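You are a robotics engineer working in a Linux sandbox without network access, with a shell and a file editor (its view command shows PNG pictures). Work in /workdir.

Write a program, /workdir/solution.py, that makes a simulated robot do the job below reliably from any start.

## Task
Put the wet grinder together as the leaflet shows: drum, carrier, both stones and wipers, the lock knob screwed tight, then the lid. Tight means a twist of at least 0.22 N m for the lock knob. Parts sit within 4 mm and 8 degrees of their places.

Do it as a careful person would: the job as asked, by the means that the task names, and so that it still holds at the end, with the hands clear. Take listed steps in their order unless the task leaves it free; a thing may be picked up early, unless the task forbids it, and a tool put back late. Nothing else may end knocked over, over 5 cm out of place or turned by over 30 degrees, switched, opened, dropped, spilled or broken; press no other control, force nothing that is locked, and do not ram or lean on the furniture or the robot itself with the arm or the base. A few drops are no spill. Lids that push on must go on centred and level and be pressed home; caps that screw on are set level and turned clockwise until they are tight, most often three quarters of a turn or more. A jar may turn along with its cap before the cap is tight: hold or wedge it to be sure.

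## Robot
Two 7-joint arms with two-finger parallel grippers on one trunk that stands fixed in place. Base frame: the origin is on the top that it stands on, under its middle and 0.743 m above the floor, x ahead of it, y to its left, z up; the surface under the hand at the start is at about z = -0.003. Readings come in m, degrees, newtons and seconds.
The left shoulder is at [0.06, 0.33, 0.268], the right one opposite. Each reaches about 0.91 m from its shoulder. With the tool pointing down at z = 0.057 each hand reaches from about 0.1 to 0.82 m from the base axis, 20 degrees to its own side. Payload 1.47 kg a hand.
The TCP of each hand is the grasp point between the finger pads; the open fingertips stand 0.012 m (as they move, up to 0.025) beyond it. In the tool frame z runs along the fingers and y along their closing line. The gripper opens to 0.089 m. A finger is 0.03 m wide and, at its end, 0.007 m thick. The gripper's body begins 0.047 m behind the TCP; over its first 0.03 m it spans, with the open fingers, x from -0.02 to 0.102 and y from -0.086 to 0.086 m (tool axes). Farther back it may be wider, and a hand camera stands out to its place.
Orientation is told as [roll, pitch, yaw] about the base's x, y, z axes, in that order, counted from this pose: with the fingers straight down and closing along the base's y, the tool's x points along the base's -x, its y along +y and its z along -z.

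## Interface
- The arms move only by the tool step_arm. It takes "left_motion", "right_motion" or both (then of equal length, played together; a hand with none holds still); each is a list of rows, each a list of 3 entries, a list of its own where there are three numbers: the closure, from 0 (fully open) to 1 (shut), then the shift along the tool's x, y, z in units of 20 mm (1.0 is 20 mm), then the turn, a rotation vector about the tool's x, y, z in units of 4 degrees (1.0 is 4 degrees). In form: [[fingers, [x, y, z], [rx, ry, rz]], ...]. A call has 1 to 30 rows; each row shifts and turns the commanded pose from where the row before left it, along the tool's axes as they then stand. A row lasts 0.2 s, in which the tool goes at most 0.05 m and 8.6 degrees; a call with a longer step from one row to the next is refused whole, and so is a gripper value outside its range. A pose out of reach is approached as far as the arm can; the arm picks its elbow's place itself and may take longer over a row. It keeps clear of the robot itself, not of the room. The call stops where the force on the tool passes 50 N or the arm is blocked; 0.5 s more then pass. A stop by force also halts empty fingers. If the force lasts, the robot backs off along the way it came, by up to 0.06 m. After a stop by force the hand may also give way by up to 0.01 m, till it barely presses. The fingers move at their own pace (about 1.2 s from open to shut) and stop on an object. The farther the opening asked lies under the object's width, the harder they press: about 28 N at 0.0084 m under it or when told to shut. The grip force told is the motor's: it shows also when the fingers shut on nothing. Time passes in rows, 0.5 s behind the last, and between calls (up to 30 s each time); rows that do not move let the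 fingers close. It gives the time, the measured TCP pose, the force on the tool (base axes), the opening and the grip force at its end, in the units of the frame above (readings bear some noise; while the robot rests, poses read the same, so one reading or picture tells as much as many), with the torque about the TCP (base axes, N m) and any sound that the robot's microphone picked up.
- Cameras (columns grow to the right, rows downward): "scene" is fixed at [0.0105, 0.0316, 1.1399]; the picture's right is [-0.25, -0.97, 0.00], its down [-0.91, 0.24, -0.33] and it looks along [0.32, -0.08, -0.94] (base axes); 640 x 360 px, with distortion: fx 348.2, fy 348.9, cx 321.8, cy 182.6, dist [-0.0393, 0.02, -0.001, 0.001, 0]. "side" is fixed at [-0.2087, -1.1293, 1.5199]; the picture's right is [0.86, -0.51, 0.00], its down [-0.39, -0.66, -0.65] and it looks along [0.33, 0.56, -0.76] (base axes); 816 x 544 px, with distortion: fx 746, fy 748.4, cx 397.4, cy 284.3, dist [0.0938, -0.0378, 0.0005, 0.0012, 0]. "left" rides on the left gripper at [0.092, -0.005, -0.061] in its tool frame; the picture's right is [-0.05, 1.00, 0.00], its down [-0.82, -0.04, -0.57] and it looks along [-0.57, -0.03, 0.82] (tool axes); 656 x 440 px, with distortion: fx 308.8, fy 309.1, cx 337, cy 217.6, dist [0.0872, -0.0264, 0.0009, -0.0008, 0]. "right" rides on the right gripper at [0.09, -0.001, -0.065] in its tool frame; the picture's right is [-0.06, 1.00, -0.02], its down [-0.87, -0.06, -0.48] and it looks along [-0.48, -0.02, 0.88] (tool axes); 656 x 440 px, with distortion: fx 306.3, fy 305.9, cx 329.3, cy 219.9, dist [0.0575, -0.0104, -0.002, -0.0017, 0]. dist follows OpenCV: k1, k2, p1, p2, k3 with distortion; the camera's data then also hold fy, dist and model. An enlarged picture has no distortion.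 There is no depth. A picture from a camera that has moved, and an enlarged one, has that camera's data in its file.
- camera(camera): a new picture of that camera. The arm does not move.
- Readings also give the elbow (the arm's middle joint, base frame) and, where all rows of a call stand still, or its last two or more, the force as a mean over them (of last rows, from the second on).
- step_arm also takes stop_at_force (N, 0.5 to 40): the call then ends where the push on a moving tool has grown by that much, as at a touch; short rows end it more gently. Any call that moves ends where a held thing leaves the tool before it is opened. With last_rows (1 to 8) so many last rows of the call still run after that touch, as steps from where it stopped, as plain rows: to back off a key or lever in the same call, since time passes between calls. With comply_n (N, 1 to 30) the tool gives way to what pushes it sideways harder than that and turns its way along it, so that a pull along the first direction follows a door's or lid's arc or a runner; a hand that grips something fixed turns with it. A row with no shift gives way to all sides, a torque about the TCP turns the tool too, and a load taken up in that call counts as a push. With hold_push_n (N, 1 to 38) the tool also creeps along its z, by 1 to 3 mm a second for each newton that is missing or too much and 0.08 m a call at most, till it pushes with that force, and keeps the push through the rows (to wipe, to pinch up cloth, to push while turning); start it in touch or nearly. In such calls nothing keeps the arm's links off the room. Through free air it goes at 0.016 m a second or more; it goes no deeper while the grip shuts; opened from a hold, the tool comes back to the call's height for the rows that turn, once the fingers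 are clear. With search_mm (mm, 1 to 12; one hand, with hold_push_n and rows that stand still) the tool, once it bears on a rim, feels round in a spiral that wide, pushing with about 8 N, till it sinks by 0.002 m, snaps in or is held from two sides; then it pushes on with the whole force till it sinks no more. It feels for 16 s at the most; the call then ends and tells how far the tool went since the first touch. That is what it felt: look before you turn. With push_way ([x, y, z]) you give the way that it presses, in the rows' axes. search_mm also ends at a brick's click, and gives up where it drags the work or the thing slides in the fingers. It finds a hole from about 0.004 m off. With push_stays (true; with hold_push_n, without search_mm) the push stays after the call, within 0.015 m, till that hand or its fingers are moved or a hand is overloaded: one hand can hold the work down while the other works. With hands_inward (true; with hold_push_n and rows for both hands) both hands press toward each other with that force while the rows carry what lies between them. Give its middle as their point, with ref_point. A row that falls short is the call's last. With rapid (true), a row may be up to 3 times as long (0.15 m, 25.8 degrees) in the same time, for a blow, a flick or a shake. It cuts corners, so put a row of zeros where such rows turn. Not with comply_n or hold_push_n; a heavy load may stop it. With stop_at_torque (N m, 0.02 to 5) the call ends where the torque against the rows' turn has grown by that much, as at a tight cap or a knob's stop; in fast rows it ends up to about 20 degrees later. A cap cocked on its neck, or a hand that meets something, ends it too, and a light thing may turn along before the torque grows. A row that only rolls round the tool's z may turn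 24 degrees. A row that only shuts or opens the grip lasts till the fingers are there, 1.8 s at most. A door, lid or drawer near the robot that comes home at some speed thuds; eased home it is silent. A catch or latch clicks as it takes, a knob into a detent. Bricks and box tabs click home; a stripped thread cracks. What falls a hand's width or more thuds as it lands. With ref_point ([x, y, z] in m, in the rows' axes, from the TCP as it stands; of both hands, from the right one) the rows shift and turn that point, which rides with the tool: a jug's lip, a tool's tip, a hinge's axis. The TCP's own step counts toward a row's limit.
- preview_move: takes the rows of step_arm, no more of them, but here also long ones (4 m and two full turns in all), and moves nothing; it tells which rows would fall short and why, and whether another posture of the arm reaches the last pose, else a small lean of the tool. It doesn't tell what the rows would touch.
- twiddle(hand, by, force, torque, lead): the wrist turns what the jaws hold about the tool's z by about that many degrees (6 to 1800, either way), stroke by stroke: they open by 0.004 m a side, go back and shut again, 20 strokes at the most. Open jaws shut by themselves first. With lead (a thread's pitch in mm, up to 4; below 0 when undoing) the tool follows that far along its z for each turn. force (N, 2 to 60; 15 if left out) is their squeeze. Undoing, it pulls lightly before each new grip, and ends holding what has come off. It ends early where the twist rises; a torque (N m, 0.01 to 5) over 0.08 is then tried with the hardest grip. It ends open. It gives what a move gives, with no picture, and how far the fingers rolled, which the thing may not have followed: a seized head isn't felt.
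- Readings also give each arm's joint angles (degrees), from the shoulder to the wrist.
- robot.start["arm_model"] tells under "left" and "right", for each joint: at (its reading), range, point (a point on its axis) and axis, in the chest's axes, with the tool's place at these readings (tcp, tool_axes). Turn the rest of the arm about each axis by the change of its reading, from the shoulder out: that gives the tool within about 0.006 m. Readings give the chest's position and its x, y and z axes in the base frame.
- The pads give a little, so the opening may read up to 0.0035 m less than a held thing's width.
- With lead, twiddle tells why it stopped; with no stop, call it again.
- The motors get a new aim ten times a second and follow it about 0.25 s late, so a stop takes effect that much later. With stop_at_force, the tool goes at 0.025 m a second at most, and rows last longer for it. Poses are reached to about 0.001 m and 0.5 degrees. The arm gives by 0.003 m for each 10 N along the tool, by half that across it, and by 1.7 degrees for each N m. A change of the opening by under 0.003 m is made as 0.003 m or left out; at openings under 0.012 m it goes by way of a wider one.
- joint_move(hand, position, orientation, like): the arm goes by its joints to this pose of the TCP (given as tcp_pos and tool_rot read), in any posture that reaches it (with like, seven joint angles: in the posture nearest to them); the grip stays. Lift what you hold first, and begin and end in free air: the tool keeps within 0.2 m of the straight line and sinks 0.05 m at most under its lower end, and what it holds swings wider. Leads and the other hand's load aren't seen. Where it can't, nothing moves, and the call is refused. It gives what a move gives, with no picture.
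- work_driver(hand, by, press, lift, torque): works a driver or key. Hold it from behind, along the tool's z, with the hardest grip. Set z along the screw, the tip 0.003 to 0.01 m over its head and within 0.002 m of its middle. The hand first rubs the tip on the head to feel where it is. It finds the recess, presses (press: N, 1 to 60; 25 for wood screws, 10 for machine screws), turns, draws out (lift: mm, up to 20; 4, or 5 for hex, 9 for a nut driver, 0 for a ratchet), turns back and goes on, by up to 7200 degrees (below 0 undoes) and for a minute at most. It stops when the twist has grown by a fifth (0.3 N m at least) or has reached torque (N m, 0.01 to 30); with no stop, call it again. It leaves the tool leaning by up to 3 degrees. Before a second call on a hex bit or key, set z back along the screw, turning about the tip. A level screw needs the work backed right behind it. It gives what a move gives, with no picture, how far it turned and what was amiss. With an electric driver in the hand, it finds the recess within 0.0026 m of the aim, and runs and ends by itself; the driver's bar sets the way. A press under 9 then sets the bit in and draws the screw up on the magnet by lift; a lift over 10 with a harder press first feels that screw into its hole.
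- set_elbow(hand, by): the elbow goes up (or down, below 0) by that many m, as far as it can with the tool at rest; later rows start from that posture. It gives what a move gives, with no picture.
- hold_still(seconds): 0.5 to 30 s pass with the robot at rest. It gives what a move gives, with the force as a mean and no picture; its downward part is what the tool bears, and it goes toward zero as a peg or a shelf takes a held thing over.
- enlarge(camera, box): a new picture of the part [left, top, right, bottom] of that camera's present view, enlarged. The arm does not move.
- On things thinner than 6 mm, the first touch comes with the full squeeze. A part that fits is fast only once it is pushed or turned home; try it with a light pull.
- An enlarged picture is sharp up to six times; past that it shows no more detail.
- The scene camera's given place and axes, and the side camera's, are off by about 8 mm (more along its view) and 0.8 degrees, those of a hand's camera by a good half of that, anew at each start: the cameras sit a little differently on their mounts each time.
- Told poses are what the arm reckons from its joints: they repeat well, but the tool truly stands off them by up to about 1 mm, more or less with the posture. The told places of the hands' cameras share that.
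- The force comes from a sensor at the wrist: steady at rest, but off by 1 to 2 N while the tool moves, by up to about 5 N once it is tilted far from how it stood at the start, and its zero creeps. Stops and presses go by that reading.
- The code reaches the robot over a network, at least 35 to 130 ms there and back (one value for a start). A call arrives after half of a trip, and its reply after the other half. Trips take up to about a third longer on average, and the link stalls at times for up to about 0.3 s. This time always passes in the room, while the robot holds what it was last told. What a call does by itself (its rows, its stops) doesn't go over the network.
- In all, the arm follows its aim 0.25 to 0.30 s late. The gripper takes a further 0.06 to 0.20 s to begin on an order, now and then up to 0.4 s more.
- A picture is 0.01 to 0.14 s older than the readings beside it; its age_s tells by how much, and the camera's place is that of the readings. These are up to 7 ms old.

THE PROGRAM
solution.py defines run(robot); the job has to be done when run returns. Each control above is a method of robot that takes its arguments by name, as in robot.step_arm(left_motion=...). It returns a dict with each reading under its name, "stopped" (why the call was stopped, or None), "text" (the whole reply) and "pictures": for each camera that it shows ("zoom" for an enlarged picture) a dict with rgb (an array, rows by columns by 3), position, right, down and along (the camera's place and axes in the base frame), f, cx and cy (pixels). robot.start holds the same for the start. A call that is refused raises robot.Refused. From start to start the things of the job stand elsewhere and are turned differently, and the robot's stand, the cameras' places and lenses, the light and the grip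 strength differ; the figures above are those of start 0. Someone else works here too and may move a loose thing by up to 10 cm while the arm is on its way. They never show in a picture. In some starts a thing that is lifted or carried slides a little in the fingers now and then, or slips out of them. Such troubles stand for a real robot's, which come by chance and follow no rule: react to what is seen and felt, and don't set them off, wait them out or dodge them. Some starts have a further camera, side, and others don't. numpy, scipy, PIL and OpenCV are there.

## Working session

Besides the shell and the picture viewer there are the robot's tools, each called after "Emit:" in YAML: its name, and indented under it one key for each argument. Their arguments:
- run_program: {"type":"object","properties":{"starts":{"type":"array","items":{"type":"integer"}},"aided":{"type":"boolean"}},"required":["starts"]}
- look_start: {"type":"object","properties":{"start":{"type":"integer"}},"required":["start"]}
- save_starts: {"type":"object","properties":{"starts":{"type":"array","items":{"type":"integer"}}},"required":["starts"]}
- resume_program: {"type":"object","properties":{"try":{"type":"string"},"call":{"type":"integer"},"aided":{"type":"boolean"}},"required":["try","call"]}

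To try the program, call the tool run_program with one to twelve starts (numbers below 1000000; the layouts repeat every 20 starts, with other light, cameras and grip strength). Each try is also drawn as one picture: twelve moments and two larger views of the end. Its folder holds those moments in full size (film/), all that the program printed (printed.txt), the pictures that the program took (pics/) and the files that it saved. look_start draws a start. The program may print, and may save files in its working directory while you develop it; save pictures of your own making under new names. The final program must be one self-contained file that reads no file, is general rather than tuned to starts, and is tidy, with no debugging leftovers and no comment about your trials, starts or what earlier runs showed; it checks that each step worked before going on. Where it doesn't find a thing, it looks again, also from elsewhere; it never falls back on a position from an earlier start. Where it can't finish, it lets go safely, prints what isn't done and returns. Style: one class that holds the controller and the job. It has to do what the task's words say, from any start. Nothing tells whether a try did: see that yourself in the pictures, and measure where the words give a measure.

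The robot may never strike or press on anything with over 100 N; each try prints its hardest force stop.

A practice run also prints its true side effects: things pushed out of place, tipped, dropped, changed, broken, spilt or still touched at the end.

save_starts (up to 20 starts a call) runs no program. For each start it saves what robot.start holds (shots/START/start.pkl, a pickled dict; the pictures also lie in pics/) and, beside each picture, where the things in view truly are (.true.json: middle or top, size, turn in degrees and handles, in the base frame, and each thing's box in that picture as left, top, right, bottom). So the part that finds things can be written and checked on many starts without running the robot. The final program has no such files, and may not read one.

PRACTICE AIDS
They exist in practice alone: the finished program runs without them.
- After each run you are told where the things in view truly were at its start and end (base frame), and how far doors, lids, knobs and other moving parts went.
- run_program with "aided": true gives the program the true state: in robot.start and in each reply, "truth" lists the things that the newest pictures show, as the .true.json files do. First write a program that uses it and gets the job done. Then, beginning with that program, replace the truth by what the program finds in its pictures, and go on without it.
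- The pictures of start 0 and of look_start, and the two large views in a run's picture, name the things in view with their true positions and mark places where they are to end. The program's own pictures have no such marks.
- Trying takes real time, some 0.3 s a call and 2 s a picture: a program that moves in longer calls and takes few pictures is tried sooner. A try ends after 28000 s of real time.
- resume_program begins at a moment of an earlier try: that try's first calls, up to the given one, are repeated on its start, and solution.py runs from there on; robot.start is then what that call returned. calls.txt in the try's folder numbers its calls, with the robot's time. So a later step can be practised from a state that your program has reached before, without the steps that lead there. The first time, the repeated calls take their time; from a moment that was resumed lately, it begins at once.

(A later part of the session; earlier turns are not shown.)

```bash
cd /workdir && cat dev/body.py
```

```text
# ---------------------------------------------------------------- what is known of the parts

SIDES = {"left": 1, "right": -1}
ORDER = ("drum", "carrier", "stone", "stone", "wiper", "wiper", "knob", "lid")
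STAND = stand_model()
MODELS = {"base": base_model(), "drum": drum_model(), "carrier": carrier_model(), "stone": stone_model(),
          "wiper": wiper_model(), "knob": knob_model(), "lid": lid_model(), "holder": holder_model()}

# The turn about z, in degrees, after which a part looks the same; 0 where it is round.
PERIODS = {"base": 360, "drum": 0, "carrier": 180, "stone": 180, "wiper": 180, "knob": 60, "lid": 0}

# How a part stands out: its tint, the solids that show it, their middle and radius, and what looks alike.
LOOKS = {
    "base": Bag(tint=(1, -1, -0.7, 0), patch=MODELS["base"].solids[:5:4], middle=(0, 153.6, 109), radius=45, alike=()),
    "drum": Bag(tint=(-1, -1, -1, 0), patch=[lathe([(89, 106)]) / 1000], middle=(0, 0, 106), radius=80,
                alike=("stand", "base", "lid", "carrier")),
    "lid": Bag(tint=(1, -1, 0, 0), patch=MODELS["lid"].solids[1:3], middle=(0, 0, 37), radius=12,
               alike=("base", "knob")),
    "carrier": Bag(tint=(-1, -1, -1, 0), patch=MODELS["carrier"].solids, middle=(0, 0, 45), radius=50,
                   alike=("stand", "base", "drum", "lid", "stone", "holder")),
    "knob": Bag(tint=(1, -1, 0, 0), patch=MODELS["knob"].solids, middle=(0, 0, 13), radius=16,
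                alike=("base", "lid")),
    "stone": Bag(tint=(-1, -1, 0, 6), patch=MODELS["stone"].solids, middle=(0, 0, 0), radius=24,
                 alike=("stand", "base", "drum", "carrier")),
    "wiper": Bag(tint=(1, 0.3, 0.5, 0), patch=MODELS["wiper"].solids, middle=(0, 0, -25), radius=16,
                 alike=("base", "lid", "knob")),
}

# Where a part ends: what carries it and its places on that; then, as heights above such a place: where it first
# meets something, the lowest and highest that the hand may aim for, and where it has surely gone in; and how far
# off it may be seen to sit.
PLACES = {
    "drum": Bag(host="base", seats=[(0, 0, 71.3)], entry=107, aims=(-3, 0), taken=3.5, play=4),
    "carrier": Bag(host="base", seats=[(0, 0, 85.9)], entry=92, aims=(-3, 0), taken=3.5, play=4),
    "stone": Bag(host="carrier", seats=[(44.4, 0, 19.3), (-44.4, 0, 19.3)], entry=96, aims=(0, 18), taken=20, play=4),
    "wiper": Bag(host="carrier", seats=[(0, 58.3, 84.3), (0, -58.3, 84.3)], entry=90, aims=(0, 42), taken=60, play=7),
    "knob": Bag(host="base", seats=[(0, 0, 165.5)], entry=30, aims=(-3, 0), taken=11.3, play=3.5),
    "lid": Bag(host="drum", seats=[(0, 0, 100.7)], entry=9, aims=(0.7, 0.7), taken=3, play=4),
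}

# How far a fitted part that carries others may have shifted (mm) and turned (degrees) about its bearing.
WOBBLE = {"base": [1.5, 1.5, 0.1, 0.01, 0.01, 0.01], "drum": [1, 1, 0.3, 0.1, 0.1, 0.1],
          "carrier": [0.6, 0.6, 0.3, 2, 1, 2.5]}

# Where a part is held: the point, the tool's yaws, the width, how far the fingertips pass the point, and a cost.
GRIPS = {
    "drum": [((0, 0, 70), range(0, 360, 30), 22.1, 14, 0)],
    "carrier": [((0, 0, 73.5), (90, 270), 24, 7.5, 0), ((0, 58, 60), (90, 270), 14.7, 10, 8),
                ((0, -58, 60), (90, 270), 14.7, 10, 8), ((0, 0, 22), (0, 180), 58.9, 10, 8)],
    "stone": [((0, 0, 0), (0, 180), 46.2, 4.5, 0), ((0, 0, 0), (90, 270), 60.7, 12, 8)],
    "wiper": [((0, 0, -8), (0, 180), 33.3, 7, 3), ((0, 0, -8), (90, 270), 12.9, 7, 0),
              ((0, 0, -40), (0, 180), 24, 10, 10), ((0, 0, -72), (0, 180), 24, 10, 10)],
    "knob": [((0, 0, 14.5), range(0, 360, 60), 30, 7, 0), ((0, 0, 14.5), range(30, 360, 60), 35, 7, 8)],
    "lid": [((0, 0, 41), range(0, 360, 30), 22.7, 9, 0)],
}
AWKWARD = 8  # a grip that costs this much serves only to set a part down anew
STEEPEST = 56  # how far the tool may lean, in degrees
PITCH, TORQUE = 1.25, 0.33  # the lock knob's thread in mm, and the twist that it is given in N m
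PATIENCE = 12  # tries for one part

# Spots on the table (x, y to the hand's side, yaw, slant) that each hand looks at, round by round.
VANTAGES = ([(0.36, 0.36, 90, 8), (0.36, 0.12, 130, 8)],
            [(0.2, 0.52, 20, 8), (0.5, 0.3, -90, 8), (0.24, 0.06, -20, 8)],
            [(0.3, 0.4, -130, 8), (0.42, 0.04, 60, 8)],
            [(0.15, 0.85, 0, 20), (0.48, 0.75, 0, 20), (0.64, 0.42, 0, 20), (0.58, 0.08, 0, 20), (0.1, 0, 0, 8)])


def orientations(kind, tumbled):
    """The ways a part may be turned: standing, or lying anyhow."""
    spins = [rot([0, 0, spin]) for spin in range(0, PERIODS[kind] or 1, 15 if tumbled else 5)]
    if not tumbled:
        return spins
    z, around = np.linspace(-0.995, 0.995, 200), np.arange(200) * np.pi * (3 - np.sqrt(5))
    ups = np.c_[np.sqrt(1 - z ** 2) * np.cos(around), np.sqrt(1 - z ** 2) * np.sin(around), z]
    return [align(UP, up) @ spin for up in ups for spin in spins]


def astray(kind, A, B):
    """The angle between two poses of a part, its symmetry allowed for."""
    D = inv(A) @ B
    if kind == "stone":
        return np.degrees(np.arccos(min(1, abs(D[0, 0]))))
    twist = wrap(heading(D[:3, 0]), PERIODS[kind]) if PERIODS[kind] else 0
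    return max(angle(D[:3, 2], UP), abs(twist))


def tilt(kind, T):
    """How far a part is from standing, in degrees."""
    return abs(90 - angle(T[:3, 0], UP)) if kind == "stone" else angle(T[:3, 2], UP)


def cheapest(options):
    """The options that are possible, in the order of their cost."""
    return sorted((option for option in options if option.cost < np.inf), key=lambda option: option.cost)


# ---------------------------------------------------------------- the job

class Grinder:
    """Drives both arms and puts the grinder together.

    Each known thing has a kind and a pose; while a hand holds it, the pose is in that tool's frame.
    A step that fails raises RuntimeError; the job then goes on from what is still known.
    """

    def __init__(self, robot):
        self.robot = robot
        self.now = dict(robot.start)
        self.shoulder, self.mount, self.lens = {}, {}, {}
        for hand in SIDES:
            point = robot.start["arm_model"][hand]["point"][1]
            self.shoulder[hand] = np.add(robot.start["chest position"], point)
            self.lens[hand] = make_view(robot.start["pictures"][hand])
            self.mount[hand] = inv(self.tool(hand)) @ self.lens[hand].told
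        self.error = {hand: np.eye(4) for hand in SIDES}
        self.closure = {hand: 0.0 for hand in SIDES}
        self.asked = {hand: self.tool(hand) for hand in SIDES}
        self.scale, self.table = 1.08, -0.005
        self.things, self.traces, self.unseen, self.spots = [], [], [], []
        self.random = np.random.default_rng(0)
        self.tries = 0

    # ------------------------------------------------------------ readings

    def call(self, control, **arguments):
        reply = getattr(self.robot, control)(**arguments)
        self.now.update(reply)
        return reply

    def tool(self, hand):
        turned = Rotation.from_euler("xyz", self.now[hand + "_tool_rot"], degrees=True).as_matrix()
        return pose(turned @ DOWN, self.now[hand + "_tcp_pos"])

    def aim(self, hand):
        """The pose from which the next rows count; the tool follows it in steps of 1 mm and half a degree."""
        D = inv(self.tool(hand)) @ self.asked[hand]
        return self.tool(hand) @ nudge([*np.clip(D[:3, 3] * 1000, -0.55, 0.55), *np.clip(rotvec(D), -0.28, 0.28)])

    def gap(self, hand):
        return self.now[hand + "_finger_gap"] * 1000

    def camera(self, hand):
        return self.tool(hand) @ self.mount[hand] @ self.error[hand]

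    def mm(self, *lengths):
        """Metres on the actual set for nominal mm."""
        return np.squeeze(lengths) * self.scale / 1000

    def where(self, thing):
        return self.tool(thing.hand) @ thing.pose if thing.hand else thing.pose

    def corners(self, thing, T=None):
        return apply((self.where(thing) if T is None else T) @ sized(self.scale), MODELS[thing.kind].corners)

    def load(self, hand):
        return next((thing for thing in self.things if thing.hand == hand), None)

    def known(self, kind):
        return [thing for thing in self.things if thing.kind == kind]

    def fitted(self, kind):
        return [thing for thing in self.known(kind) if thing.seat is not None]

    def loose(self):
        return [thing for thing in self.things if thing.kind in ORDER and thing.seat is None]

    def clutter(self, but):
        """Points all over the things that stand on the table."""
        return np.vstack([apply(thing.pose @ sized(self.scale), MODELS[thing.kind].cloud[::5])
                          for thing in self.things if not thing.hand and thing is not but])

    def forget(self, thing):
        """Drops a thing from what is known, leaving a trace of where it last stood."""
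        self.things = [other for other in self.things if other is not thing]
        self.traces.append((thing.kind, apply(thing.home, self.mm(*LOOKS[thing.kind].middle))))

    def lost(self, thing, why):
        """Forgets where a thing is; gives the error to raise."""
        self.forget(thing)
        return RuntimeError(f"the {thing.kind} {why}")

    # ------------------------------------------------------------ motion

    def polar(self, hand, T):
        """A tool pose as radius, azimuth, height, yaw and leans, all as seen from the arm's foot."""
        out = T[:3, 3] - self.shoulder[hand]
        lean = align(UP, -T[:3, 2])
        yaw = heading((lean.T @ T[:3, :3] @ DOWN)[:, 0])
        leans = rot([0, 0, -heading(out)]) @ rotvec(lean)
        return np.array([norm(out[:2]), heading(out), T[2, 3], (yaw - heading(out)) % 360, *leans[:2]])

    def from_polar(self, hand, c):
        around = rot([0, 0, c[1]])
        place = self.shoulder[hand] * [1, 1, 0] + around @ [c[0], 0, c[2]]
        return pose(facing(c[1] + c[3], around @ [*c[4:], 0]), place)

    def polar_now(self, hand):
        """The present pose, its yaw counted the way the wrist is wound."""
        c = self.polar(hand, self.tool(hand))
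        wound = 180 + SIDES[hand] * self.now[hand + "_joint angles"][6]
        c[3] = wound + wrap(c[3] - wound)
        return c

    def rows(self, hand, path):
        """The rows for a path. The arm takes shifts in tenths of a mm, so what is left over is carried on."""
        here, rows = self.aim(hand), []
        for T in path:
            D = inv(here) @ T
            D[:3, 3] = np.round(D[:3, 3], 4)
            here = here @ D
            rows.append([self.closure[hand], list(D[:3, 3] / 0.02), list(rotvec(D) / 4)])
        return rows

    def play(self, hand, path, **options):
        """Runs the tool along a path of poses; tells why it was stopped, if it was."""
        rows = self.rows(hand, path)
        for first in range(0, len(rows), 30):
            stopped = self.call("step_arm", **{hand + "_motion": rows[first:first + 30]}, **options)["stopped"]
            if stopped:
                self.asked[hand] = self.tool(hand)
                return stopped
        self.asked[hand] = path[-1]
        return None

    def stay(self, hand, rows, **options):
        return self.play(hand, [self.aim(hand)] * rows, **options)

    def move(self, hand, T, pace=0.02, **options):
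        """A straight move at pace m a row."""
        start = self.aim(hand)
        D = inv(start) @ T
        count = int(max(norm(D[:3, 3]) / pace, norm(rotvec(D)) / 6)) + 1
        return self.play(hand, [between(start, T, k / count) for k in range(1, count + 1)] + [T] * 2, **options)

    def settle(self, hand, T):
        """Moves through free air till the tool reads as asked."""
        for tolerance in (0.0003, 0.0003, 0.0015):
            if self.move(hand, T):
                break
            if norm((self.aim(hand) - T)[:3, 3]) < tolerance:
                return
        raise RuntimeError(f"the {hand} hand does not get there")

    def grip(self, hand, gap):
        """Sets the opening in mm; 0 holds."""
        self.closure[hand] = float(np.clip(1 - gap / OPEN, 0, 1))
        self.stay(hand, 1)

    def cruise(self, T, thing=None, held=None):
        """The TCP height from which the hand and its load pass over everything."""
        points = hand_model(46).corners
        if thing:
            points = np.vstack([points, self.corners(thing, thing.pose if held is None else held)])
        tops = [self.corners(other)[:, 2].max() for other in self.things if not other.hand]
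        return max([self.table + self.mm(178), *tops]) + 0.025 - (points @ T[2, :3]).min()

    def route(self, hand, a, T, thing=None, held=None):
        """The corners of the way from a to pose T, in polar form: up, round the arm's foot and down."""
        b = self.polar(hand, T)
        height = max(self.cruise(self.from_polar(hand, c), thing, held) for c in np.linspace(a, b, 5))
        return [a, np.r_[a[:2], max(a[2], height), a[3:]], np.r_[b[:2], max(b[2], height), b[3:]], b]

    def travel(self, hand, T):
        """Goes to a pose over the top of everything, with the other arm out of the way."""
        self.make_room(hand)
        if not self.sweep(hand, T) or abs(self.now[hand + "_joint angles"][0]) > 155:
            self.unwind(hand)
            if not self.sweep(hand, T):
                raise RuntimeError(f"the {hand} hand does not reach")

    def unwind(self, hand):
        """Rises to where the arm moves freely and takes its plainest posture, away from the ends of its joints."""
        radius, azimuth, _, yaw, *leans = self.polar_now(hand)
        height = self.cruise(self.tool(hand), self.load(hand)) + 0.07
        self.sweep(hand, self.from_polar(hand, [np.clip(radius, 0.3, 0.5), azimuth, height, yaw, *leans]))
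        self.call("joint_move", hand=hand, like=[-SIDES[hand] * azimuth, 0, 0, 90, 0, 90, SIDES[hand] * (yaw - 180)],
                  position=self.now[hand + "_tcp_pos"], orientation=self.now[hand + "_tool_rot"])
        self.asked[hand] = self.tool(hand)
        note("unwound", self.now[hand + "_joint angles"])

    def sweep(self, hand, T):
        """Follows the route to a pose; tells whether the tool got there."""
        corners, path = self.route(hand, self.polar_now(hand), T, self.load(hand)), []
        for a, b in zip(corners, corners[1:]):
            marks = [self.from_polar(hand, c) for c in np.linspace(a, b, 11)]
            steps = [inv(A) @ B for A, B in zip(marks, marks[1:])]
            count = np.ceil(14 * max(max(norm(D[:3, 3]) / 0.04, norm(rotvec(D)) / 7.5) for D in steps) - 1e-3)
            eased = 0.5 - 0.5 * np.cos(np.linspace(0, np.pi, int(count) + 1)[1:])
            path += [self.from_polar(hand, a + (b - a) * share) for share in eased]
        stopped = self.play(hand, path + [T] * 3)
        if stopped:
            raise RuntimeError(stopped)
        return norm(self.tool(hand)[:3, 3] - T[:3, 3]) < 0.015

    def park(self, hand):
        T = self.from_polar(hand, [0.26, 50 * SIDES[hand], 0.4, 180 - 60 * SIDES[hand], 0, 0])
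< truncated lines 299-418 >
...@ camera @ nudge(x) @ rest for slip, camera in zip(slips, cameras)]

        slack = [0.3 if len(views) > 1 else 0.01] * 2 * len(views)
        sights = [(view, MODELS[thing.kind]) for view in views]
        x, shown, agreed = fit(sights, place, [*spread, *slack], narrowing(reach, 0.7))
        return frame @ nudge(x) @ inv(frame) @ T, agreed.sum() / max(shown.sum(), 30 * len(views))

    def calibrate(self, base):
        """Measures the cameras' mounting, the set's size and the table's height on the fingers and the base."""
        fingers, views = [], []
        start = base.pose @ sized(self.scale)
        for hand, side in SIDES.items():
            for yaw, slant, distance in ((130, 48, 0.26), (80, 10, 0.4), (10, 14, 0.27), (-70, 35, 0.4),
                                         (-120, 48, 0.27)):
                T = self.viewpoint(hand, apply(start, [0, 0, 0.12]), 180 - side * yaw, slant, distance)
                if self.visit(hand, T):
                    shown = MODELS["base"].solids[:5 if distance > 0.3 else 4]
                    views.append(self.look(hand, apply(start, np.vstack(shown))))
                    self.screen(views[-1], base)
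                    for tip in paired([box(-20, 20, 38, 60, -22, 20) / 1000]) if distance > 0.3 else ():
                        fingers.append(self.look(hand, apply(self.tool(hand), tip)))
        if len(views) < 4:
            return False
        best = self.solve_calibration(start, views, fingers)
        for yaw in (0, -6, 6, -12, 12, 0):
            other = self.solve_calibration(best.base @ turn(z=yaw), views, fingers)
            best = max(best, other, key=lambda result: result.share)
        if best.share > 0.84:
            self.error, self.scale, self.table = best.errors, norm(best.base[:3, 0]), best.base[2, 3]
            base.pose = best.base @ sized(1 / self.scale)
        return best.share > 0.84

    def solve_calibration(self, start, views, fingers):
        """Fits the cameras' errors and the base's pose and size to views of the base and the fingers."""
        def unpack(x):
            errors = {"left": nudge(x[:6]), "right": nudge(x[6:12])}
            return errors, start @ nudge([*x[12:15], 0, 0, x[15]]) @ sized(1 + x[16] / 100)

        def place(x):
            errors, T = unpack(x)
            cameras = {hand: inv(self.mount[hand] @ errors[hand]) for hand in SIDES}
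            return ([cameras[view.hand] @ inv(view.tool @ nudge(x[17 + 6 * k:])) @ T for k, view in enumerate(views)]
                    + [cameras[view.hand] for view in fingers])

        sights = [(view, MODELS["base"]) for view in views] + [(view, hand_model(OPEN)) for view in fingers]
        spread = [4, 4, 6, 0.4, 0.4, 0.4] * 2 + [10, 10, 6, 4, 5] + [0.25, 0.25, 0.25, 0.03, 0.03, 0.03] * len(views)
        x, shown, agreed = fit(sights, place, spread, narrowing(20, 0.5))
        note("calibrated", x[:17], agreed / (shown + 1))
        errors, T = unpack(x)
        return Bag(errors=errors, base=T, share=(agreed / (shown + 1))[:len(views)].mean())

    # ------------------------------------------------------------ finding

    def tinted(self, view, kind, distance, masked):
        """A coarse copy of a view with the tint of a kind, blank where the robot and masked kinds are."""
        view = shrunk(view, min(1, distance / view.f / 0.0015))
        tint, camera = tint_map(view.rgb, LOOKS[kind].tint), inv(self.eye(view))
        others = [(hand_model(round(view.gap)), view.tool)] + [(STAND, shift(z=self.table))] * ("stand" in masked)
        others += [(MODELS[thing.kind], self.where(thing) @ sized(self.scale))
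                   for thing in self.things if thing.kind in masked]
        cover = sum(silhouette(view, model.solids, camera @ M, tint.shape) for model, M in others)
        view.free = cv2.dilate(cover, np.ones((3, 3))) == 0
        view.tint = np.where(view.free, tint, np.median(tint[view.free] if view.free.any() else tint))
        return view

    def pixels(self, view, points):
        """For each point its pixel's number in a view, and whether that shows it."""
        pixels = project(view, apply(inv(self.eye(view)), points))
        shown = inside(view, pixels)
        column, row = np.where(shown[:, None], np.round(pixels), 0).astype(int).T
        return row * view.rgb.shape[1] + column, shown & view.free[row, column]

    def blobs(self, kind, views, masked, reach):
        """The places within a reach where views agree on a blob of the kind's tint, the clearest first."""
        look = LOOKS[kind]
        radius, step = self.mm(look.radius), max(0.005, self.mm(look.radius) / 6)
        rest = self.table + self.mm(look.middle[2]) - MODELS[kind].corners[:, 2].min() * self.scale
        points = lattice(np.arange(-0.1, 0.85, step), np.arange(-1.1, 1.1, step), np.arange(0.005, 0.24, 0.012))
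        away = np.min([norm(points[:, :2] - at[:2]) for at in self.shoulder.values()], 0)
        points = points[away < np.where(points[:, 2] < 0.04, reach, 0.72)]
        total, count = 0, 0.7
        for view in views:
            distance = view.told[2, 3] - rest
            view = self.tinted(view, kind, distance, masked)
            size = radius * view.f / distance
            index, shown = self.pixels(view, points)
            tint = np.maximum(view.tint, np.median(view.tint))
            total += (blur(tint, 0.5 * size) - blur(tint, 1.3 * size)).ravel()[index] * shown
            count += shown
        score = total / count * np.interp(np.abs(points[:, 2] - rest), (0.01, 0.04), (1, 0.75))
        while True:
            best = points[score.argmax()]
            note("blob", kind, best * 1000, score.max())
            yield best
            score[norm((points - best) * [1, 1, 0.4]) < 2 * radius] = -np.inf

    def match(self, kind, views, seed, turns, masked):
        """Distinct poses near a seed at which the kind's silhouette stands out from its rim, the best first."""
        look = LOOKS[kind]
        points = seed + lattice(*[np.arange(-15, 16) * 0.003] * 3)
        body = shift(*-self.mm(*look.middle))
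        span = norm(np.vstack(look.patch) * self.scale + body[:3, 3]).max()
        lenses = []
        for view in views:
            camera = inv(self.eye(view))
            centre = apply(camera, seed)
            view = self.tinted(view, kind, norm(centre), masked)
            if inside(view, project(view, centre)):
                half = int(1.25 * span * view.f / centre[2]) + 6
                canvas = Bag(f=view.f, centre=view.centre - project(view, centre) + half)
                lenses.append((blur(view.tint, 0.8), camera, canvas, (2 * half + 1,) * 2, *self.pixels(view, points)))
        found = []
        for R in turns:
            T, score = pose(R, seed) @ body, np.zeros(len(points))
            for tint, camera, canvas, size, index, shown in lenses:
                mask = silhouette(canvas, look.patch, camera @ T @ sized(self.scale), size)
                rim = cv2.dilate(mask, np.ones((9, 9))) - mask
                kernel = (mask / (mask.sum() + 1) - rim / (rim.sum() + 1)) * mask.sum() ** 0.25
                score += cv2.filter2D(tint, -1, kernel - kernel.mean()).ravel()[index] * shown
            foot = points[:, 2] - seed[2] + apply(T @ sized(self.scale), MODELS[kind].corners)[:, 2].min() - self.table
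            score[(foot < -0.006) | (foot > (0.006 if kind == "base" else 0.25))] = -np.inf
            found.append(Bag(score=score.max(), pose=pose(R, points[score.argmax()]) @ body))
        distinct = []
        for guess in sorted(found, key=lambda guess: -guess.score)[:300]:
            if all(astray(kind, guess.pose, other.pose) > 25 for other in distinct) and len(distinct) < 8:
                distinct.append(guess)
        return distinct

    def inspect(self, point, radius):
        """Enlarged pictures of a spot from two sides."""
        around = point + lattice(*[(-0.012, 0.012)] * 2, (0, 0.02))
        others = [(MODELS[thing.kind], inv(thing.pose @ sized(self.scale)))
                  for thing in self.things if not thing.hand and thing.kind not in ("lid", "holder")]
        options, views, rays = [], [], []
        for hand, yaw, slant in product(SIDES, range(30, 360, 30), (25, 12)):
            T = self.viewpoint(hand, point, yaw, slant, 0.42)
            eye = (T @ self.mount[hand])[:3, 3]
            ends = np.vstack([around, around + 0.2 * (around - eye)])
            crossed = np.any([hidden(model, apply(M, eye), apply(M, ends)) for model, M in others], 0)
            cost = self.strain(hand, T) + 5 * crossed.mean() + 4 * norm(point - self.shoulder[hand])
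            if cost < np.inf and not self.load(hand):
                options.append(Bag(cost=cost + self.random.uniform(0, 0.3), hand=hand, tool=T, ray=eye - point))
        for _ in range(min(10, len(options))):
            costs = [option.cost - sum(angle(option.ray, ray) for ray in rays) / 20 for option in options]
            option = options.pop(int(np.argmin(costs)))
            if self.visit(option.hand, option.tool):
                views.append(self.look(option.hand, point + lattice(*[(-radius, radius)] * 2, (0,))))
                rays.append(option.ray)
                if len(views) == 2:
                    return views
        return []

    def identify(self, thing, views, seed, masked):
        """The pose of a thing that views show near a seed, or None."""
        kind, found = thing.kind, []
        for tumbled in (False, True):
            for guess in self.match(kind, views, seed, orientations(kind, tumbled), masked)[:8 if tumbled else 3]:
                T, share = self.refine(thing, views, guess.pose, [5, 5, 5, *[8 if tumbled else 2] * 2, 8], 8)
                threaded = any(norm((T - goal)[:2, 3]) < 0.008 and T[2, 3] - goal[2, 3] < self.mm(PLACES[kind].entry)
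                               for goal in self.seats(kind).values())
                gap = 0 if threaded else self.apart(MODELS[kind], T @ sized(self.scale), *self.known("holder"))
                floats = gap > 0.006 and self.corners(thing, T)[:, 2].min() > self.table + self.mm(40)
                share *= not floats and gap > (-0.006 if tumbled else -0.003)
                found.append(Bag(pose=T, share=share, score=share - 15 * abs(gap)))
                note("guess", kind, tumbled, guess.score, share, gap, T[:3, 3] * 1000, tilt(kind, T))
            best = max(found, key=lambda guess: guess.score)
            if best.share > (0.6 if tumbled else 0.68):
                show(self, views, thing, best.pose, "found", best.share)
                return self.levelled(thing, best.pose)
        show(self, views, thing, best.pose, "rejected", best.share)
        return None

    def levelled(self, thing, T):
        """A measured pose, set level and on the table where it nearly is."""
        if thing.kind == "stone":
            T = T @ turn(x=-heading([T[2, 2], T[2, 1]]))
        if tilt(thing.kind, T) < (1 if thing.kind == "lid" else 3):
            T = pose(align(T[:3, 2], UP) @ T[:3, :3], T[:3, 3])
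        gap = self.corners(thing, T)[:, 2].min() - self.table
        return shift(z=-gap) @ T if gap < 0.002 else T

    def find(self, kind, seeds, masked, views=()):
        """Looks closer at likely places of a part till one holds it."""
        thing = Bag(kind=kind, pose=None, hand=None, seat=0 if kind == "base" else None)
        for seed in seeds:
            if kind == "base":
                thing.pose = self.match(kind, views, seed, orientations(kind, False), masked)[0].pose
                thing.pose = thing.pose if self.calibrate(thing) else None
            else:
                span = norm(MODELS[kind].corners * self.scale - self.mm(*LOOKS[kind].middle)).max()
                close = self.inspect(seed, min(span + 0.03, 0.11))
                thing.pose = self.identify(thing, close, seed, masked) if close else None
            if thing.pose is not None:
                if kind not in ("base", "knob"):
                    thing.seat = next((seat for seat, goal in self.seats(kind).items() if self.sits(thing, goal)), None)
                thing.home = thing.pose
                self.things.append(thing)
                return

    def missing(self):
        return [kind for kind in LOOKS for _ in range(max(1, ORDER.count(kind)) - len(self.known(kind)))]

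    def survey(self):
        """Finds the missing parts: where they last stood, on the table, where they belong, then from other places.

        A part that does not turn up is looked for again when its turn comes.
        """
        def wanted():
            return [kind for kind in self.missing() if kind not in self.unseen or kind in ("base", *self.to_do()[:1])]

        while self.traces:
            kind, seed = self.traces.pop()
            self.find(kind, [seed], (kind,))
        for attempt, vantages in enumerate(VANTAGES):
            for kind in set(wanted()) & set(self.to_do()[:1]) if attempt == 1 else ():
                seeds = [apply(goal, self.mm(*LOOKS[kind].middle)) for goal in self.seats(kind).values()]
                self.find(kind, seeds, (kind,))
            if not wanted():
                break
            views = []
            for (hand, side), (x, y, yaw, slant) in product(SIDES.items(), vantages):
                T = self.viewpoint(hand, (x, side * y, self.table), 180 - side * yaw, slant, 0.56)
                if not self.load(hand) and self.visit(hand, T):
                    views.append(self.look(hand))
            for kind in wanted():
                masked = (kind,) if attempt == 1 else (kind, *LOOKS[kind].alike)
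                seeds = islice(self.blobs(kind, views, masked, 0.88 if attempt > 1 else 0.72), 4 + attempt)
                if kind == "base" or self.known("base"):
                    self.find(kind, seeds, masked, views)
            if not self.spots and not {"stone", "wiper"} & set(self.missing()):
                self.map_table(views)
        self.unseen = self.missing()

    def map_table(self, views):
        """Notes spots that are surely on the table, and the holder under the stones and wipers."""
        places = [thing.pose[:3, 3] for thing in self.things]
        self.spots = [np.r_[(a + b)[:2] / 2, self.table] for a, b in combinations_with_replacement(places, 2)]
        stones, wipers = (np.mean([thing.pose[:3, 3] for thing in self.known(kind)], 0) for kind in ("stone", "wiper"))
        T = pose(rot([0, 0, heading(stones - wipers)]), [*(0.6 * stones + 0.4 * wipers)[:2], self.table])
        holder = Bag(kind="holder", pose=T, hand=None, seat=None)
        views = [view for view in views if inside(view, project(view, apply(inv(self.eye(view)), T[:3, 3])), 40)]
        if views:
            holder.pose, share = self.refine(holder, views, T, [6, 6, 0.3, 0.1, 0.1, 4], 12)
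            show(self, views, holder, holder.pose, "found", share)
            if share > 0.5:
                self.things.append(holder)
```

```bash
cd /workdir && sed -n 295,420p dev/body.py
```

```text
        return norm(self.tool(hand)[:3, 3] - T[:3, 3]) < 0.015

    def park(self, hand):
        T = self.from_polar(hand, [0.26, 50 * SIDES[hand], 0.4, 180 - 60 * SIDES[hand], 0, 0])
        if norm(self.tool(hand)[:3, 3] - T[:3, 3]) > 0.02:
            self.sweep(hand, T)

    def make_room(self, hand):
        self.park("left" if hand == "right" else "right")

    # ------------------------------------------------------------ reach and room

    def wrist(self, hand, T):
        """Where the forearm ends at a tool pose, from the shoulder."""
        out = T[:3, 3] - 0.247 * T[:3, 2] - self.shoulder[hand]
        across = out * [1, 1, 0] - T[:3, 2] * (out[:2] @ T[:2, 2])
        return out - 0.076 * across / norm(across)

    def strain(self, hand, T):
        """How awkward a pose is for an arm; infinite where it is surely out of reach."""
        wrist = norm(self.wrist(hand, T))
        _, azimuth, _, yaw, sideways, _ = self.polar(hand, T)
        if not 0.115 < wrist < 0.65 or abs(yaw - 180) > 168 or abs(azimuth) > 125:
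            return np.inf
        return (max(0, 0.17 - wrist) * 40 + max(0, wrist - 0.45) * 5 + max(0, wrist - 0.6) * 60
                + ((yaw - 180) / 170) ** 4 + abs(sideways) / 60)

    def reaches(self, hand, stops, thing=None, held=None):
        """Whether the arm can go from stop to stop, high enough for a load."""
        self.make_room(hand)
        here, path = self.polar_now(hand), []
        for T in stops:
            _, a, b, here = self.route(hand, here, T, thing, held)
            path += [self.from_polar(hand, c) for c in np.linspace(a, b, 5)] + [T]
        try:
            reply = self.robot.preview_move(**{hand + "_motion": self.rows(hand, path)})
        except self.robot.Refused:
            return False
        return "every row is in reach" in reply["text"]

    def apart(self, model, M, but=None, limit=0.01):
        """How near a model comes to the table and what stands on it, up to a limit; below zero inside."""
        least = min(limit, apply(M, model.corners)[:, 2].min() - self.table)
        others = [(MODELS[thing.kind], thing.pose @ sized(self.scale))
                  for thing in self.things if not thing.hand and thing is not but]
        for other, N in [(STAND, shift(z=self.table)), *others]:
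            least = clearance(model, apply(inv(M) @ N, other.cloud), least)
            least = clearance(other, apply(inv(N) @ M, model.cloud), least)
            if least < 0:
                break
        return least

    def room(self, hand, T, gap, but=None):
        """How near the hand comes to anything.

        It has no room where the forearm is near a thing, or where it leans out over the leaflet behind the base.
        """
        wrist = self.wrist(hand, T)
        elbow = wrist / 2 + UP * np.sqrt(max(0, 0.325 ** 2 - wrist @ wrist / 4))
        forearm = self.shoulder[hand] + np.linspace(wrist, elbow, 4)[:3, None]
        tip, heel = apply(inv(self.known("base")[0].pose) @ T, [[0, 0, 0], [0, 0, -0.29]])[:, 1]
        if heel > max(tip, 0.1) + 0.13 or (norm(self.clutter(but) - forearm).min(1) < (0.11, 0.085, 0.08)).any():
            return 0.0
        return self.apart(hand_model(round(gap)), T, but)

    # ------------------------------------------------------------ seeing

    def viewpoint(self, hand, target, yaw, slant, distance):
        """The tool pose that shows a target from a distance, slant degrees off the vertical."""
        mount = self.mount[hand]
        ray = mount[:3, :3] @ rot([5, 0, 0]) @ UP
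        pitch = rot([0, np.degrees(np.arctan2(-ray[0], ray[2])) - slant, 0])
        at = np.array(target, float)
        for _ in range(8):
            R = rot([0, 0, heading(at - self.shoulder[hand]) + yaw]) @ pitch @ DOWN
            T = pose(R, target - R @ (mount[:3, 3] + ray * distance))
            at = (at + T[:3, 3]) / 2
        return T

    def visit(self, hand, T):
        """Goes to a pose if it is in reach."""
        if self.strain(hand, T) == np.inf or not self.reaches(hand, [T]):
            return False
        self.travel(hand, T)
        if self.closure[hand]:
            self.grip(hand, OPEN)
        return True

    def look(self, hand, points=None):
        """A picture from a hand, enlarged round some points if they are given."""
        size = np.array(self.lens[hand].rgb.shape[1::-1])
        middle = half = size / 2
        if points is not None:
            pixels = np.clip(project(self.lens[hand], apply(inv(self.camera(hand)), points)), 0, size)
            half = half * np.clip((np.ptp(pixels, axis=0) * 1.08 / size).max() + 0.04, 1 / 6, 1)
            middle = np.clip((pixels.min(0) + pixels.max(0)) / 2, half, size - half)
        frame = [int(v) for v in (*(middle - half), *(middle + half))]
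        view = make_view(self.call("enlarge", camera=hand, box=frame)["pictures"]["zoom"])
        view.hand, view.gap, view.tool = hand, self.gap(hand), view.told @ inv(self.mount[hand])
        return view

    def eye(self, view):
        return view.told @ self.error[view.hand]

    def screen(self, view, thing):
        """Notes in a view what may hide the thing; the lid is clear."""
        eye = self.eye(view)
        view.screens = [(hand_model(round(view.gap)), inv(view.tool) @ eye)]
        view.screens += [(MODELS[other.kind], inv(self.where(other) @ sized(self.scale)) @ eye)
                         for other in self.things if other is not thing and other.kind != "lid"]

    def refine(self, thing, views, T, spread, reach, frame=None):
        """Fits a thing to views from pose T on; gives the pose and the share of its outline that agrees.

        spread is how far it may have shifted (mm) and turned (degrees), in a frame or else about its origin.
        """
        for view in views:
            self.screen(view, thing)
        frame = shift(*T[:3, 3]) if frame is None else frame
        cameras, rest = [inv(self.eye(view)) @ frame for view in views], inv(frame) @ T @ sized(self.scale)

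        def place(x):
            slips = [shift(*x[6 + 2 * k:8 + 2 * k] / 1000) for k in range(len(views))]
            return [slip @ camera @ nudge(x) @ rest for slip, camera in zip(slips, cameras)]

        slack = [0.3 if len(views) > 1 else 0.01] * 2 * len(views)
```

```bash
cd /workdir && cat dev/body2.py | head -330
```

```text
    # ------------------------------------------------------------ planning

    def seats(self, kind):
        """The free places for a kind of part, by number."""
        taken = [thing.seat for thing in self.fitted(kind)]
        return {number: pose(rot([0, 0, heading(host.pose[:3, 0])]), apply(host.pose, self.mm(*spot)))
                for host in self.fitted(PLACES[kind].host)
                for number, spot in enumerate(PLACES[kind].seats) if number not in taken}

    def sits(self, thing, goal):
        """Whether a thing is in a place; its seat would stop it from lying lower than that."""
        off = (thing.pose - goal)[:3, 3] * 1000
        turned = tilt("knob", thing.pose) if thing.kind == "knob" else astray(thing.kind, thing.pose, goal)
        return norm(off * [1, 1, 1 if off[2] > 0 else 0.5]) < PLACES[thing.kind].play and turned < 8

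    def hover(self, T):
        return T @ shift(z=-0.06)

    def holds(self, thing):
        """The ways in which a hand might take a thing, the easiest first.

        A wiper that points at the hand's camera cannot be measured in the fingers, so it is not fitted that way.
        """
        found, rolls = [], range(-20, 21, 10) if thing.kind == "stone" else [0]
        for point, yaws, width, depth, cost in GRIPS[thing.kind]:
            width *= self.scale
            for yaw, lean, roll in product(yaws, range(-180, 180, 9), rolls):
                at = thing.pose @ turn(x=roll) @ pose(facing(yaw), self.mm(*point)) @ turn(y=lean)
                slope = angle(at[:3, 2], -UP)
                T = at @ shift(z=self.mm(depth) * (1 - slope / 70) - fingertip(width) / 1000)
                end_on = thing.kind == "wiper" and angle(thing.pose[:3, 2], T[:3, :3] @ (9, 0, -7)) < 24
                for hand in SIDES if slope < STEEPEST else ():
                    strain = max(self.strain(hand, T), self.strain(hand, self.hover(T)))
                    strain += 10 * max(0, norm(apply(T, [0.1, 0, -0.08])[:2] - self.shoulder[hand][:2]) - 0.5)
                    chance = self.random.uniform(0, min(max(self.tries - 2, 0), 3))
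                    found.append(Bag(cost=cost + strain + abs(lean) / 20 + slope / 20 + chance, hand=hand, tool=T,
                                     width=width, awkward=cost >= AWKWARD or end_on, gap=None,
                                     height=at[2, 3] - max(0.003, depth / 2000)))
        return cheapest(found)

    def clear(self, thing, hold):
        """Raises a hold off what the thing lies on and chooses the opening; tells whether the hand has room."""
        if hold.gap is not None:
            return hold.gap > 0
        hand, hold.gap = hold.hand, 0
        spare = hold.height - apply(hold.tool, hand_model(round(hold.width)).solids[1])[:, 2].min()
        onward = hold.tool[:2, 0] * hold.tool[2, 0]
        raised = (shift(*onward * min(6 * up, 0.018), up) @ hold.tool for up in np.arange(0, max(spare, 0.001), 0.001))
        T = next((T for T in raised if self.room(hand, T, hold.width, thing) > 0.0015), None)
        if T is None:
            return False
        way_in = [T @ shift(z=-back) for back in (0, 0.008, 0.02, 0.04)]
        way_in += [shift(z=up) @ self.hover(T) for up in np.arange(5) * 0.04]
        way_out = [shift(z=up) @ T for up in (0.02, 0.05, 0.1)]
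        room, gap = max((min(self.room(hand, step, gap) for step in way_in), gap)
                        for gap in (min(hold.width + 16, OPEN), hold.width + 8))
        if room > 0.001 and all(self.room(hand, step, hold.width, thing) > 0.001 for step in way_out):
            hold.tool, hold.gap, hold.held = T, gap, inv(T) @ thing.pose
            hold.cost += max(0, 0.005 - room) * 500
        return hold.gap > 0

    def seating(self, kind, held, goal, near=None):
        """The tool pose that brings a part to a goal; held is the part's pose in the tool's frame.

        Where the part is round, the hand stays upright (stones) or keeps the yaw of the pose near.
        """
        T = goal @ inv(held)
        if kind == "stone":
            down = inv(goal)[:3, :3] @ T[:3, 2]
            return goal @ turn(x=-heading([-down[2], down[1]])) @ inv(held)
        if near is not None and kind in ("drum", "lid", "knob"):
            return goal @ turn(z=wrap(heading(near[:3, 1]) - heading(T[:3, 1]))) @ inv(held)
        return T

    def lowest(self, thing, hold, T):
        """How far above pose T the hand has room to let go of a thing; None if it cannot be fitted so."""
        if thing.kind == "knob" and (norm(hold.held[:2, 3]) > 0.002 or angle(hold.held[:3, 2], -UP) > 4):
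            return None
        for lift in np.arange(0, self.mm(PLACES[thing.kind].aims[1]) + 1e-4, 0.001):
            way = (shift(z=lift + more) @ T for more in (0, 0.01, 0.03))
            if all(self.room(hold.hand, step, hold.width + 4, thing) > 0.001 for step in way):
                return lift
        return None

    def effort(self, hand, T, thing, held):
        """The strain of bringing a load down to a pose."""
        if angle(T[:3, 2], -UP) > STEEPEST:
            return np.inf
        top = shift(z=max(0, self.cruise(T, thing, held) - T[2, 3])) @ T
        return max(self.strain(hand, T), self.strain(hand, top))

    def puts(self, thing, hold):
        """The ways to fit a held thing, the easiest first."""
        found = []
        for seat, goal in () if hold.awkward else self.seats(thing.kind).items():
            for yaw in range(0, 360, 180 if PERIODS[thing.kind] == 180 else 30):
                T = self.seating(thing.kind, hold.held, goal @ turn(z=yaw))
                found.append(Bag(cost=self.effort(hold.hand, T, thing, hold.held), seat=seat, yaw=yaw, tool=T))
        for put in cheapest(found):
            lift = self.lowest(thing, hold, put.tool)
            if lift is not None:
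                put.cost += lift * 100
                yield put

    def rests(self, thing, hold):
        """The ways to set a held thing down on a free spot.

        Upright is best, but a wiper lies flat, with its head to the arm that is nearer to the grinder.
        """
        nearer = min(self.shoulder.values(), key=lambda at: norm(at - self.known("base")[0].pose[:3, 3]))
        clutter, shoulder = np.vstack([STAND.cloud, self.clutter(thing)])[:, :2], self.shoulder[hold.hand]
        need = np.ptp(MODELS[thing.kind].corners, axis=0).max() * self.scale / 2 + 0.01
        free = [(norm(clutter - spot[:2]).min() - need, spot) for spot in self.spots]
        spots = sorted((abs(norm((spot - shoulder)[:2]) - 0.33) * 5 - min(gap, 0.1) * 20, list(spot))
                       for gap, spot in free if gap > 0)[:3]

        def rate(cost, T):
            if thing.kind == "wiper":
                cost += angle((T @ hold.held)[:3, 2], (nearer - T[:3, 3]) * [1, 1, 0]) / 10
            else:
                cost += tilt(thing.kind, T @ hold.held) / 4
            return Bag(cost=cost + self.effort(hold.hand, T, thing, hold.held), tool=T)

        found = []
        for lean in range(-54, 55, 6):
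            T = pose(DOWN) @ turn(y=lean)
            corners = self.corners(thing, T @ hold.held)
            T = shift(*-corners.mean(0)[:2], -corners[:, 2].min()) @ T
            if apply(T, hand_model(round(hold.width)).corners)[:, 2].min() > 0.001:
                for cost, spot in spots:
                    found += cheapest(rate(cost, shift(*spot) @ turn(z=yaw) @ T) for yaw in range(0, 360, 30))[:1]
        for rest in cheapest(found):
            way = [self.hover(rest.tool), *(shift(z=up) @ rest.tool for up in (0.002, 0.05, 0.1, 0.15))]
            if all(self.room(hold.hand, step, hold.width + 8, thing) > 0.002 for step in way):
                yield rest

    def reachable(self, thing, hold, options):
        """The first of a few ways to put a held thing that the arm can go."""
        return next((put for put in islice(options(thing, hold), 3)
                     if self.reaches(hold.hand, [put.tool], thing, hold.held)), None)

    def plan(self, things):
        """Chooses one of the things and a hold, if any, by which it can be fitted or else set down better."""
        holds = sorted(((thing, hold) for thing in things for hold in self.holds(thing)), key=lambda pair: pair[1].cost)
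        for options in (self.puts, self.rests):
            ways = []
            for thing, hold in holds:
                if len(ways) >= 10 and hold.cost > min(way.cost for way in ways):
                    break
                if self.clear(thing, hold):
                    ways += [Bag(cost=hold.cost + put.cost, thing=thing, hold=hold)
                             for put in islice(options(thing, hold), 1)]
            for way in cheapest(ways)[:15]:
                thing, hold = way.thing, way.hold
                if (self.reaches(hold.hand, [self.hover(hold.tool), hold.tool], thing, hold.held)
                        and self.reachable(thing, hold, options)):
                    note("plan", thing.kind, hold.hand, options.__name__, way.cost, hold.width, hold.gap, self.polar(hold.hand, hold.tool))
                    return thing, hold
        return things[self.tries % len(things)], None

    # ------------------------------------------------------------ checking

    def measure(self, hand, thing, spread, points=None, frame=None):
        """Takes a thing's pose anew from a hand's picture; tells whether it is about where it was."""
        view = self.look(hand, self.corners(thing) if points is None else points)
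        T, share = self.refine(thing, [view], thing.pose, spread, 5, frame)
        show(self, [view], thing, T, "measure", share)
        if share > 0.55:
            thing.pose = T
        return share > 0.55

    def holding(self, thing):
        return self.gap(thing.hand) > thing.hold.width / 2

    def measure_hold(self, thing):
        """Measures how a thing lies in the fingers; tells whether the picture agrees with any such hold."""
        if not self.holding(thing):
            raise self.lost(thing, "slipped out of the fingers")
        tool, view = self.tool(thing.hand), self.look(thing.hand, self.corners(thing))
        pads = shift(z=0.015)
        starts = [pads @ nudge([x, 0, z, 0, pitch, 0]) @ inv(pads) @ thing.pose
                  for x, z, pitch in product((0, -6, 6), (0, 7), (0, -12, 12))]
        starts += [thing.pose @ turn(z=30)] * (thing.kind == "knob")
        best, most = None, 0
        for number, start in enumerate(starts):
            spread = [3, 0.3, 3, 0.5, 5, 5 if thing.kind == "knob" else 0.5]
            T, share = self.refine(thing, [view], tool @ start, spread, 5, pose(tool[:3, :3], (tool @ start)[:3, 3]))
            if share > most + (0.04 if number else 0):
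                best, most = T, share
            if most > 0.8:
                break
        show(self, [view], thing, tool @ thing.pose if best is None else best, "hold", most)
        if most > 0.55:
            thing.pose = thing.hold.held = inv(tool) @ best
        return most > 0.55

    def feel_stone(self, hand, goal):
        """Whether the shut fingers find the top of a stone where it belongs."""
        self.grip(hand, 0)

        def over():
            return apply(self.tool(hand), hand_model(0).corners)[:, 2].min() - goal[2, 3] - self.mm(23.1)

        start = self.tool(hand)
        touched = self.move(hand, shift(z=-over() - 0.005) @ start, 0.002, stop_at_force=3)
        off = over()
        note("felt", touched, off * 1000)
        self.move(hand, start, 0.008)
        return bool(touched) and abs(off) < 0.0035

    # ------------------------------------------------------------ handling

    def pick(self, thing, hold):
        hand = hold.hand
        self.grip(hand, hold.gap)
        self.travel(hand, self.hover(hold.tool))
        standing = tilt(thing.kind, thing.pose) < 1
        if not self.measure(hand, thing, [3, 3, 0.4, 0.3, 0.3, 3] if standing else [3, 3, 1, 2, 2, 3]):
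            raise self.lost(thing, "is no longer where it was")
        T = thing.pose @ inv(hold.held)
        self.settle(hand, self.hover(T))
        self.move(hand, T, 0.004, stop_at_force=5)
        note("descended", self.now["stopped"], (inv(T) @ self.tool(hand))[:3, 3] * 1000, self.now[hand + "_joint angles"])
        if norm((self.tool(hand) - T)[:3, 3]) < 0.004:
            self.grip(hand, 0)
            self.stay(hand, 2)
            thing.hand, thing.hold, thing.pose = hand, hold, inv(self.tool(hand)) @ thing.pose
            note("grip", self.gap(hand), hold.width, self.now[hand + "_gripper_force"], self.now[hand + "_contact_force"])
            if abs(self.gap(hand) - hold.width) < 6.5 and self.measure_hold(thing):
                return
            self.grip(hand, hold.gap)
        self.forget(thing)
        self.move(hand, self.hover(self.tool(hand)), 0.008)
        raise RuntimeError(f"the fingers missed the {thing.kind}")

    def drag(self, thing):
        """Draws a thing that no hand can take over the table into the open, with the shut fingers on top of it."""
        corners, clutter = self.corners(thing), np.vstack([STAND.cloud, self.clutter(thing)])[:, :2]
        top = corners[corners[:, 2] > corners[:, 2].max() - 0.0015].mean(0)
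        ways = [rot([0, 0, yaw])[:, 0] for yaw in range(0, 360, 15)]
        way = max(ways, key=lambda way: sum(norm(clutter - (top + way * far)[:2]).min() for far in (0.01, 0.03, 0.05)))
        options = []
        for hand, yaw, lean, aside in product(SIDES, range(0, 360, 30), (0, 15, 30), (0, 0.01)):
            T = pose(facing(yaw, lean * np.cross(UP, way)), top + way * aside) @ shift(z=-fingertip(0) / 1000)
            if abs(way @ T[:3, 1]) * aside < 0.003 and corners[:, 2].min() < self.table + 0.02:
                options.append(Bag(cost=self.strain(hand, T) + lean / 15 + aside * 100, hand=hand, tool=T))
        for option in cheapest(options):
            hand, T = option.hand, option.tool
            steps = [shift(*way * far + UP * up) @ T for far in (0, 0.02, 0.04) for up in (0, 0.03, 0.06)]
            if all(self.room(hand, step, 0, thing) > 0.002 for step in steps) and self.visit(hand, shift(z=0.2) @ T):
                self.grip(hand, 0)
                self.move(hand, shift(z=0.03) @ T)
                self.move(hand, shift(z=-0.004) @ T, 0.002, stop_at_force=2)
                self.move(hand, shift(*way * 0.04) @ self.tool(hand), 0.003, hold_push_n=4, push_way=list(-T[2, :3]))
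                note("dragged", way, self.polar(hand, T), self.now[hand + "_contact_force"])
                self.move(hand, shift(z=0.06) @ self.tool(hand))
                break
        raise self.lost(thing, "could not be taken where it lay")

    def lift(self, thing):
        """Lifts a thing straight up or, where the arm is too cramped for that, back the way the hand came."""
        hand, start = thing.hand, self.tool(thing.hand)
        stopped = self.move(hand, shift(z=0.04) @ start, 0.006, stop_at_force=30)
        if not stopped and self.tool(hand)[2, 3] < start[2, 3] + 0.035:
            stopped = self.move(hand, self.hover(self.tool(hand)), 0.006, stop_at_force=10)
        note("lifted", self.gap(hand), self.now[hand + "_contact_force"], stopped)
        if stopped:
            self.stay(hand, 8)
        if not self.holding(thing):
            raise self.lost(thing, "slipped out of the fingers")
        if stopped:
            self.let_go(thing)
            raise RuntimeError(f"the {thing.kind} is caught")

    def let_go(self, thing):
        """Opens, draws back and forgets the thing, which may settle anyhow."""
        hand, thing.home = thing.hand, self.where(thing)
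        self.forget(thing)
        self.grip(hand, thing.hold.gap)
        self.move(hand, self.hover(self.tool(hand)), 0.008)

    def set_down(self, thing):
        rest = self.reachable(thing, thing.hold, self.rests)
        T = rest.tool if rest else thing.hold.tool
        note("set down", thing.kind, rest and rest.cost, tilt(thing.kind, T @ thing.pose), self.polar(thing.hand, T))
        self.travel(thing.hand, shift(z=0.04) @ T)
        self.move(thing.hand, shift(z=-0.01) @ T, 0.003, stop_at_force=4)
        self.let_go(thing)

    def lower(self, thing, put, search):
        """One try at bringing a thing down into its place; gives the goal if it went in or left the fingers."""
        hand, kind, place = thing.hand, thing.kind, PLACES[thing.kind]
        if not self.measure_hold(thing):
            thing.hold.awkward = True
            raise RuntimeError(f"the {kind} has shifted in the fingers")
        host = self.fitted(place.host)[0]
        if kind not in ("drum", "carrier"):
            host.pose = host.home
            thread = apply(host.pose @ sized(self.scale), MODELS["base"].solids[3]) if kind == "knob" else None
            self.measure(hand, host, WOBBLE[host.kind], thread, host.pose @ shift(z=self.mm(72)))
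        goal = self.seats(kind)[put.seat] @ turn(z=put.yaw)
        T = self.seating(kind, thing.pose, goal, put.tool)
        lift = self.lowest(thing, thing.hold, T)
        if lift is None:
            thing.hold.awkward = self.tries > 2
            raise RuntimeError(f"the {kind} cannot be fitted as it is held")
        top, bottom = T[2, 3] + self.mm(place.entry) + 0.012, T[2, 3] + lift + self.mm(place.aims[0])

        def level(z):
            return shift(z=z - self.tool(hand)[2, 3]) @ self.tool(hand)

        def done():
            return not self.holding(thing) or self.tool(hand)[2, 3] - T[2, 3] < self.mm(place.taken)

        self.settle(hand, shift(z=top - T[2, 3]) @ T)
        self.move(hand, shift(z=bottom - T[2, 3]) @ T, 0.002, stop_at_force=6)
        note("lowered", kind, lift, self.now["stopped"], (inv(goal) @ self.where(thing))[:3, 3] * 1000, self.now[hand + "_contact_force"], self.now[hand + "_moment"])
        if search and not done():
            self.stay(hand, 2, hold_push_n=8, search_mm=4, push_way=list(-self.tool(hand)[2, :3]))
            note("searched", self.now["text"][:300])
            if not done():
                self.move(hand, level(bottom), 0.002, stop_at_force=6)
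            if done() and self.holding(thing) and host.kind == "base":
                goal = self.follow(thing, goal)
            note("lowered", kind, (inv(goal) @ self.where(thing))[:3, 3] * 1000, self.now[hand + "_contact_force"])
        if done():
            return goal
        self.move(hand, level(top), 0.005, stop_at_force=30)
        return None
```

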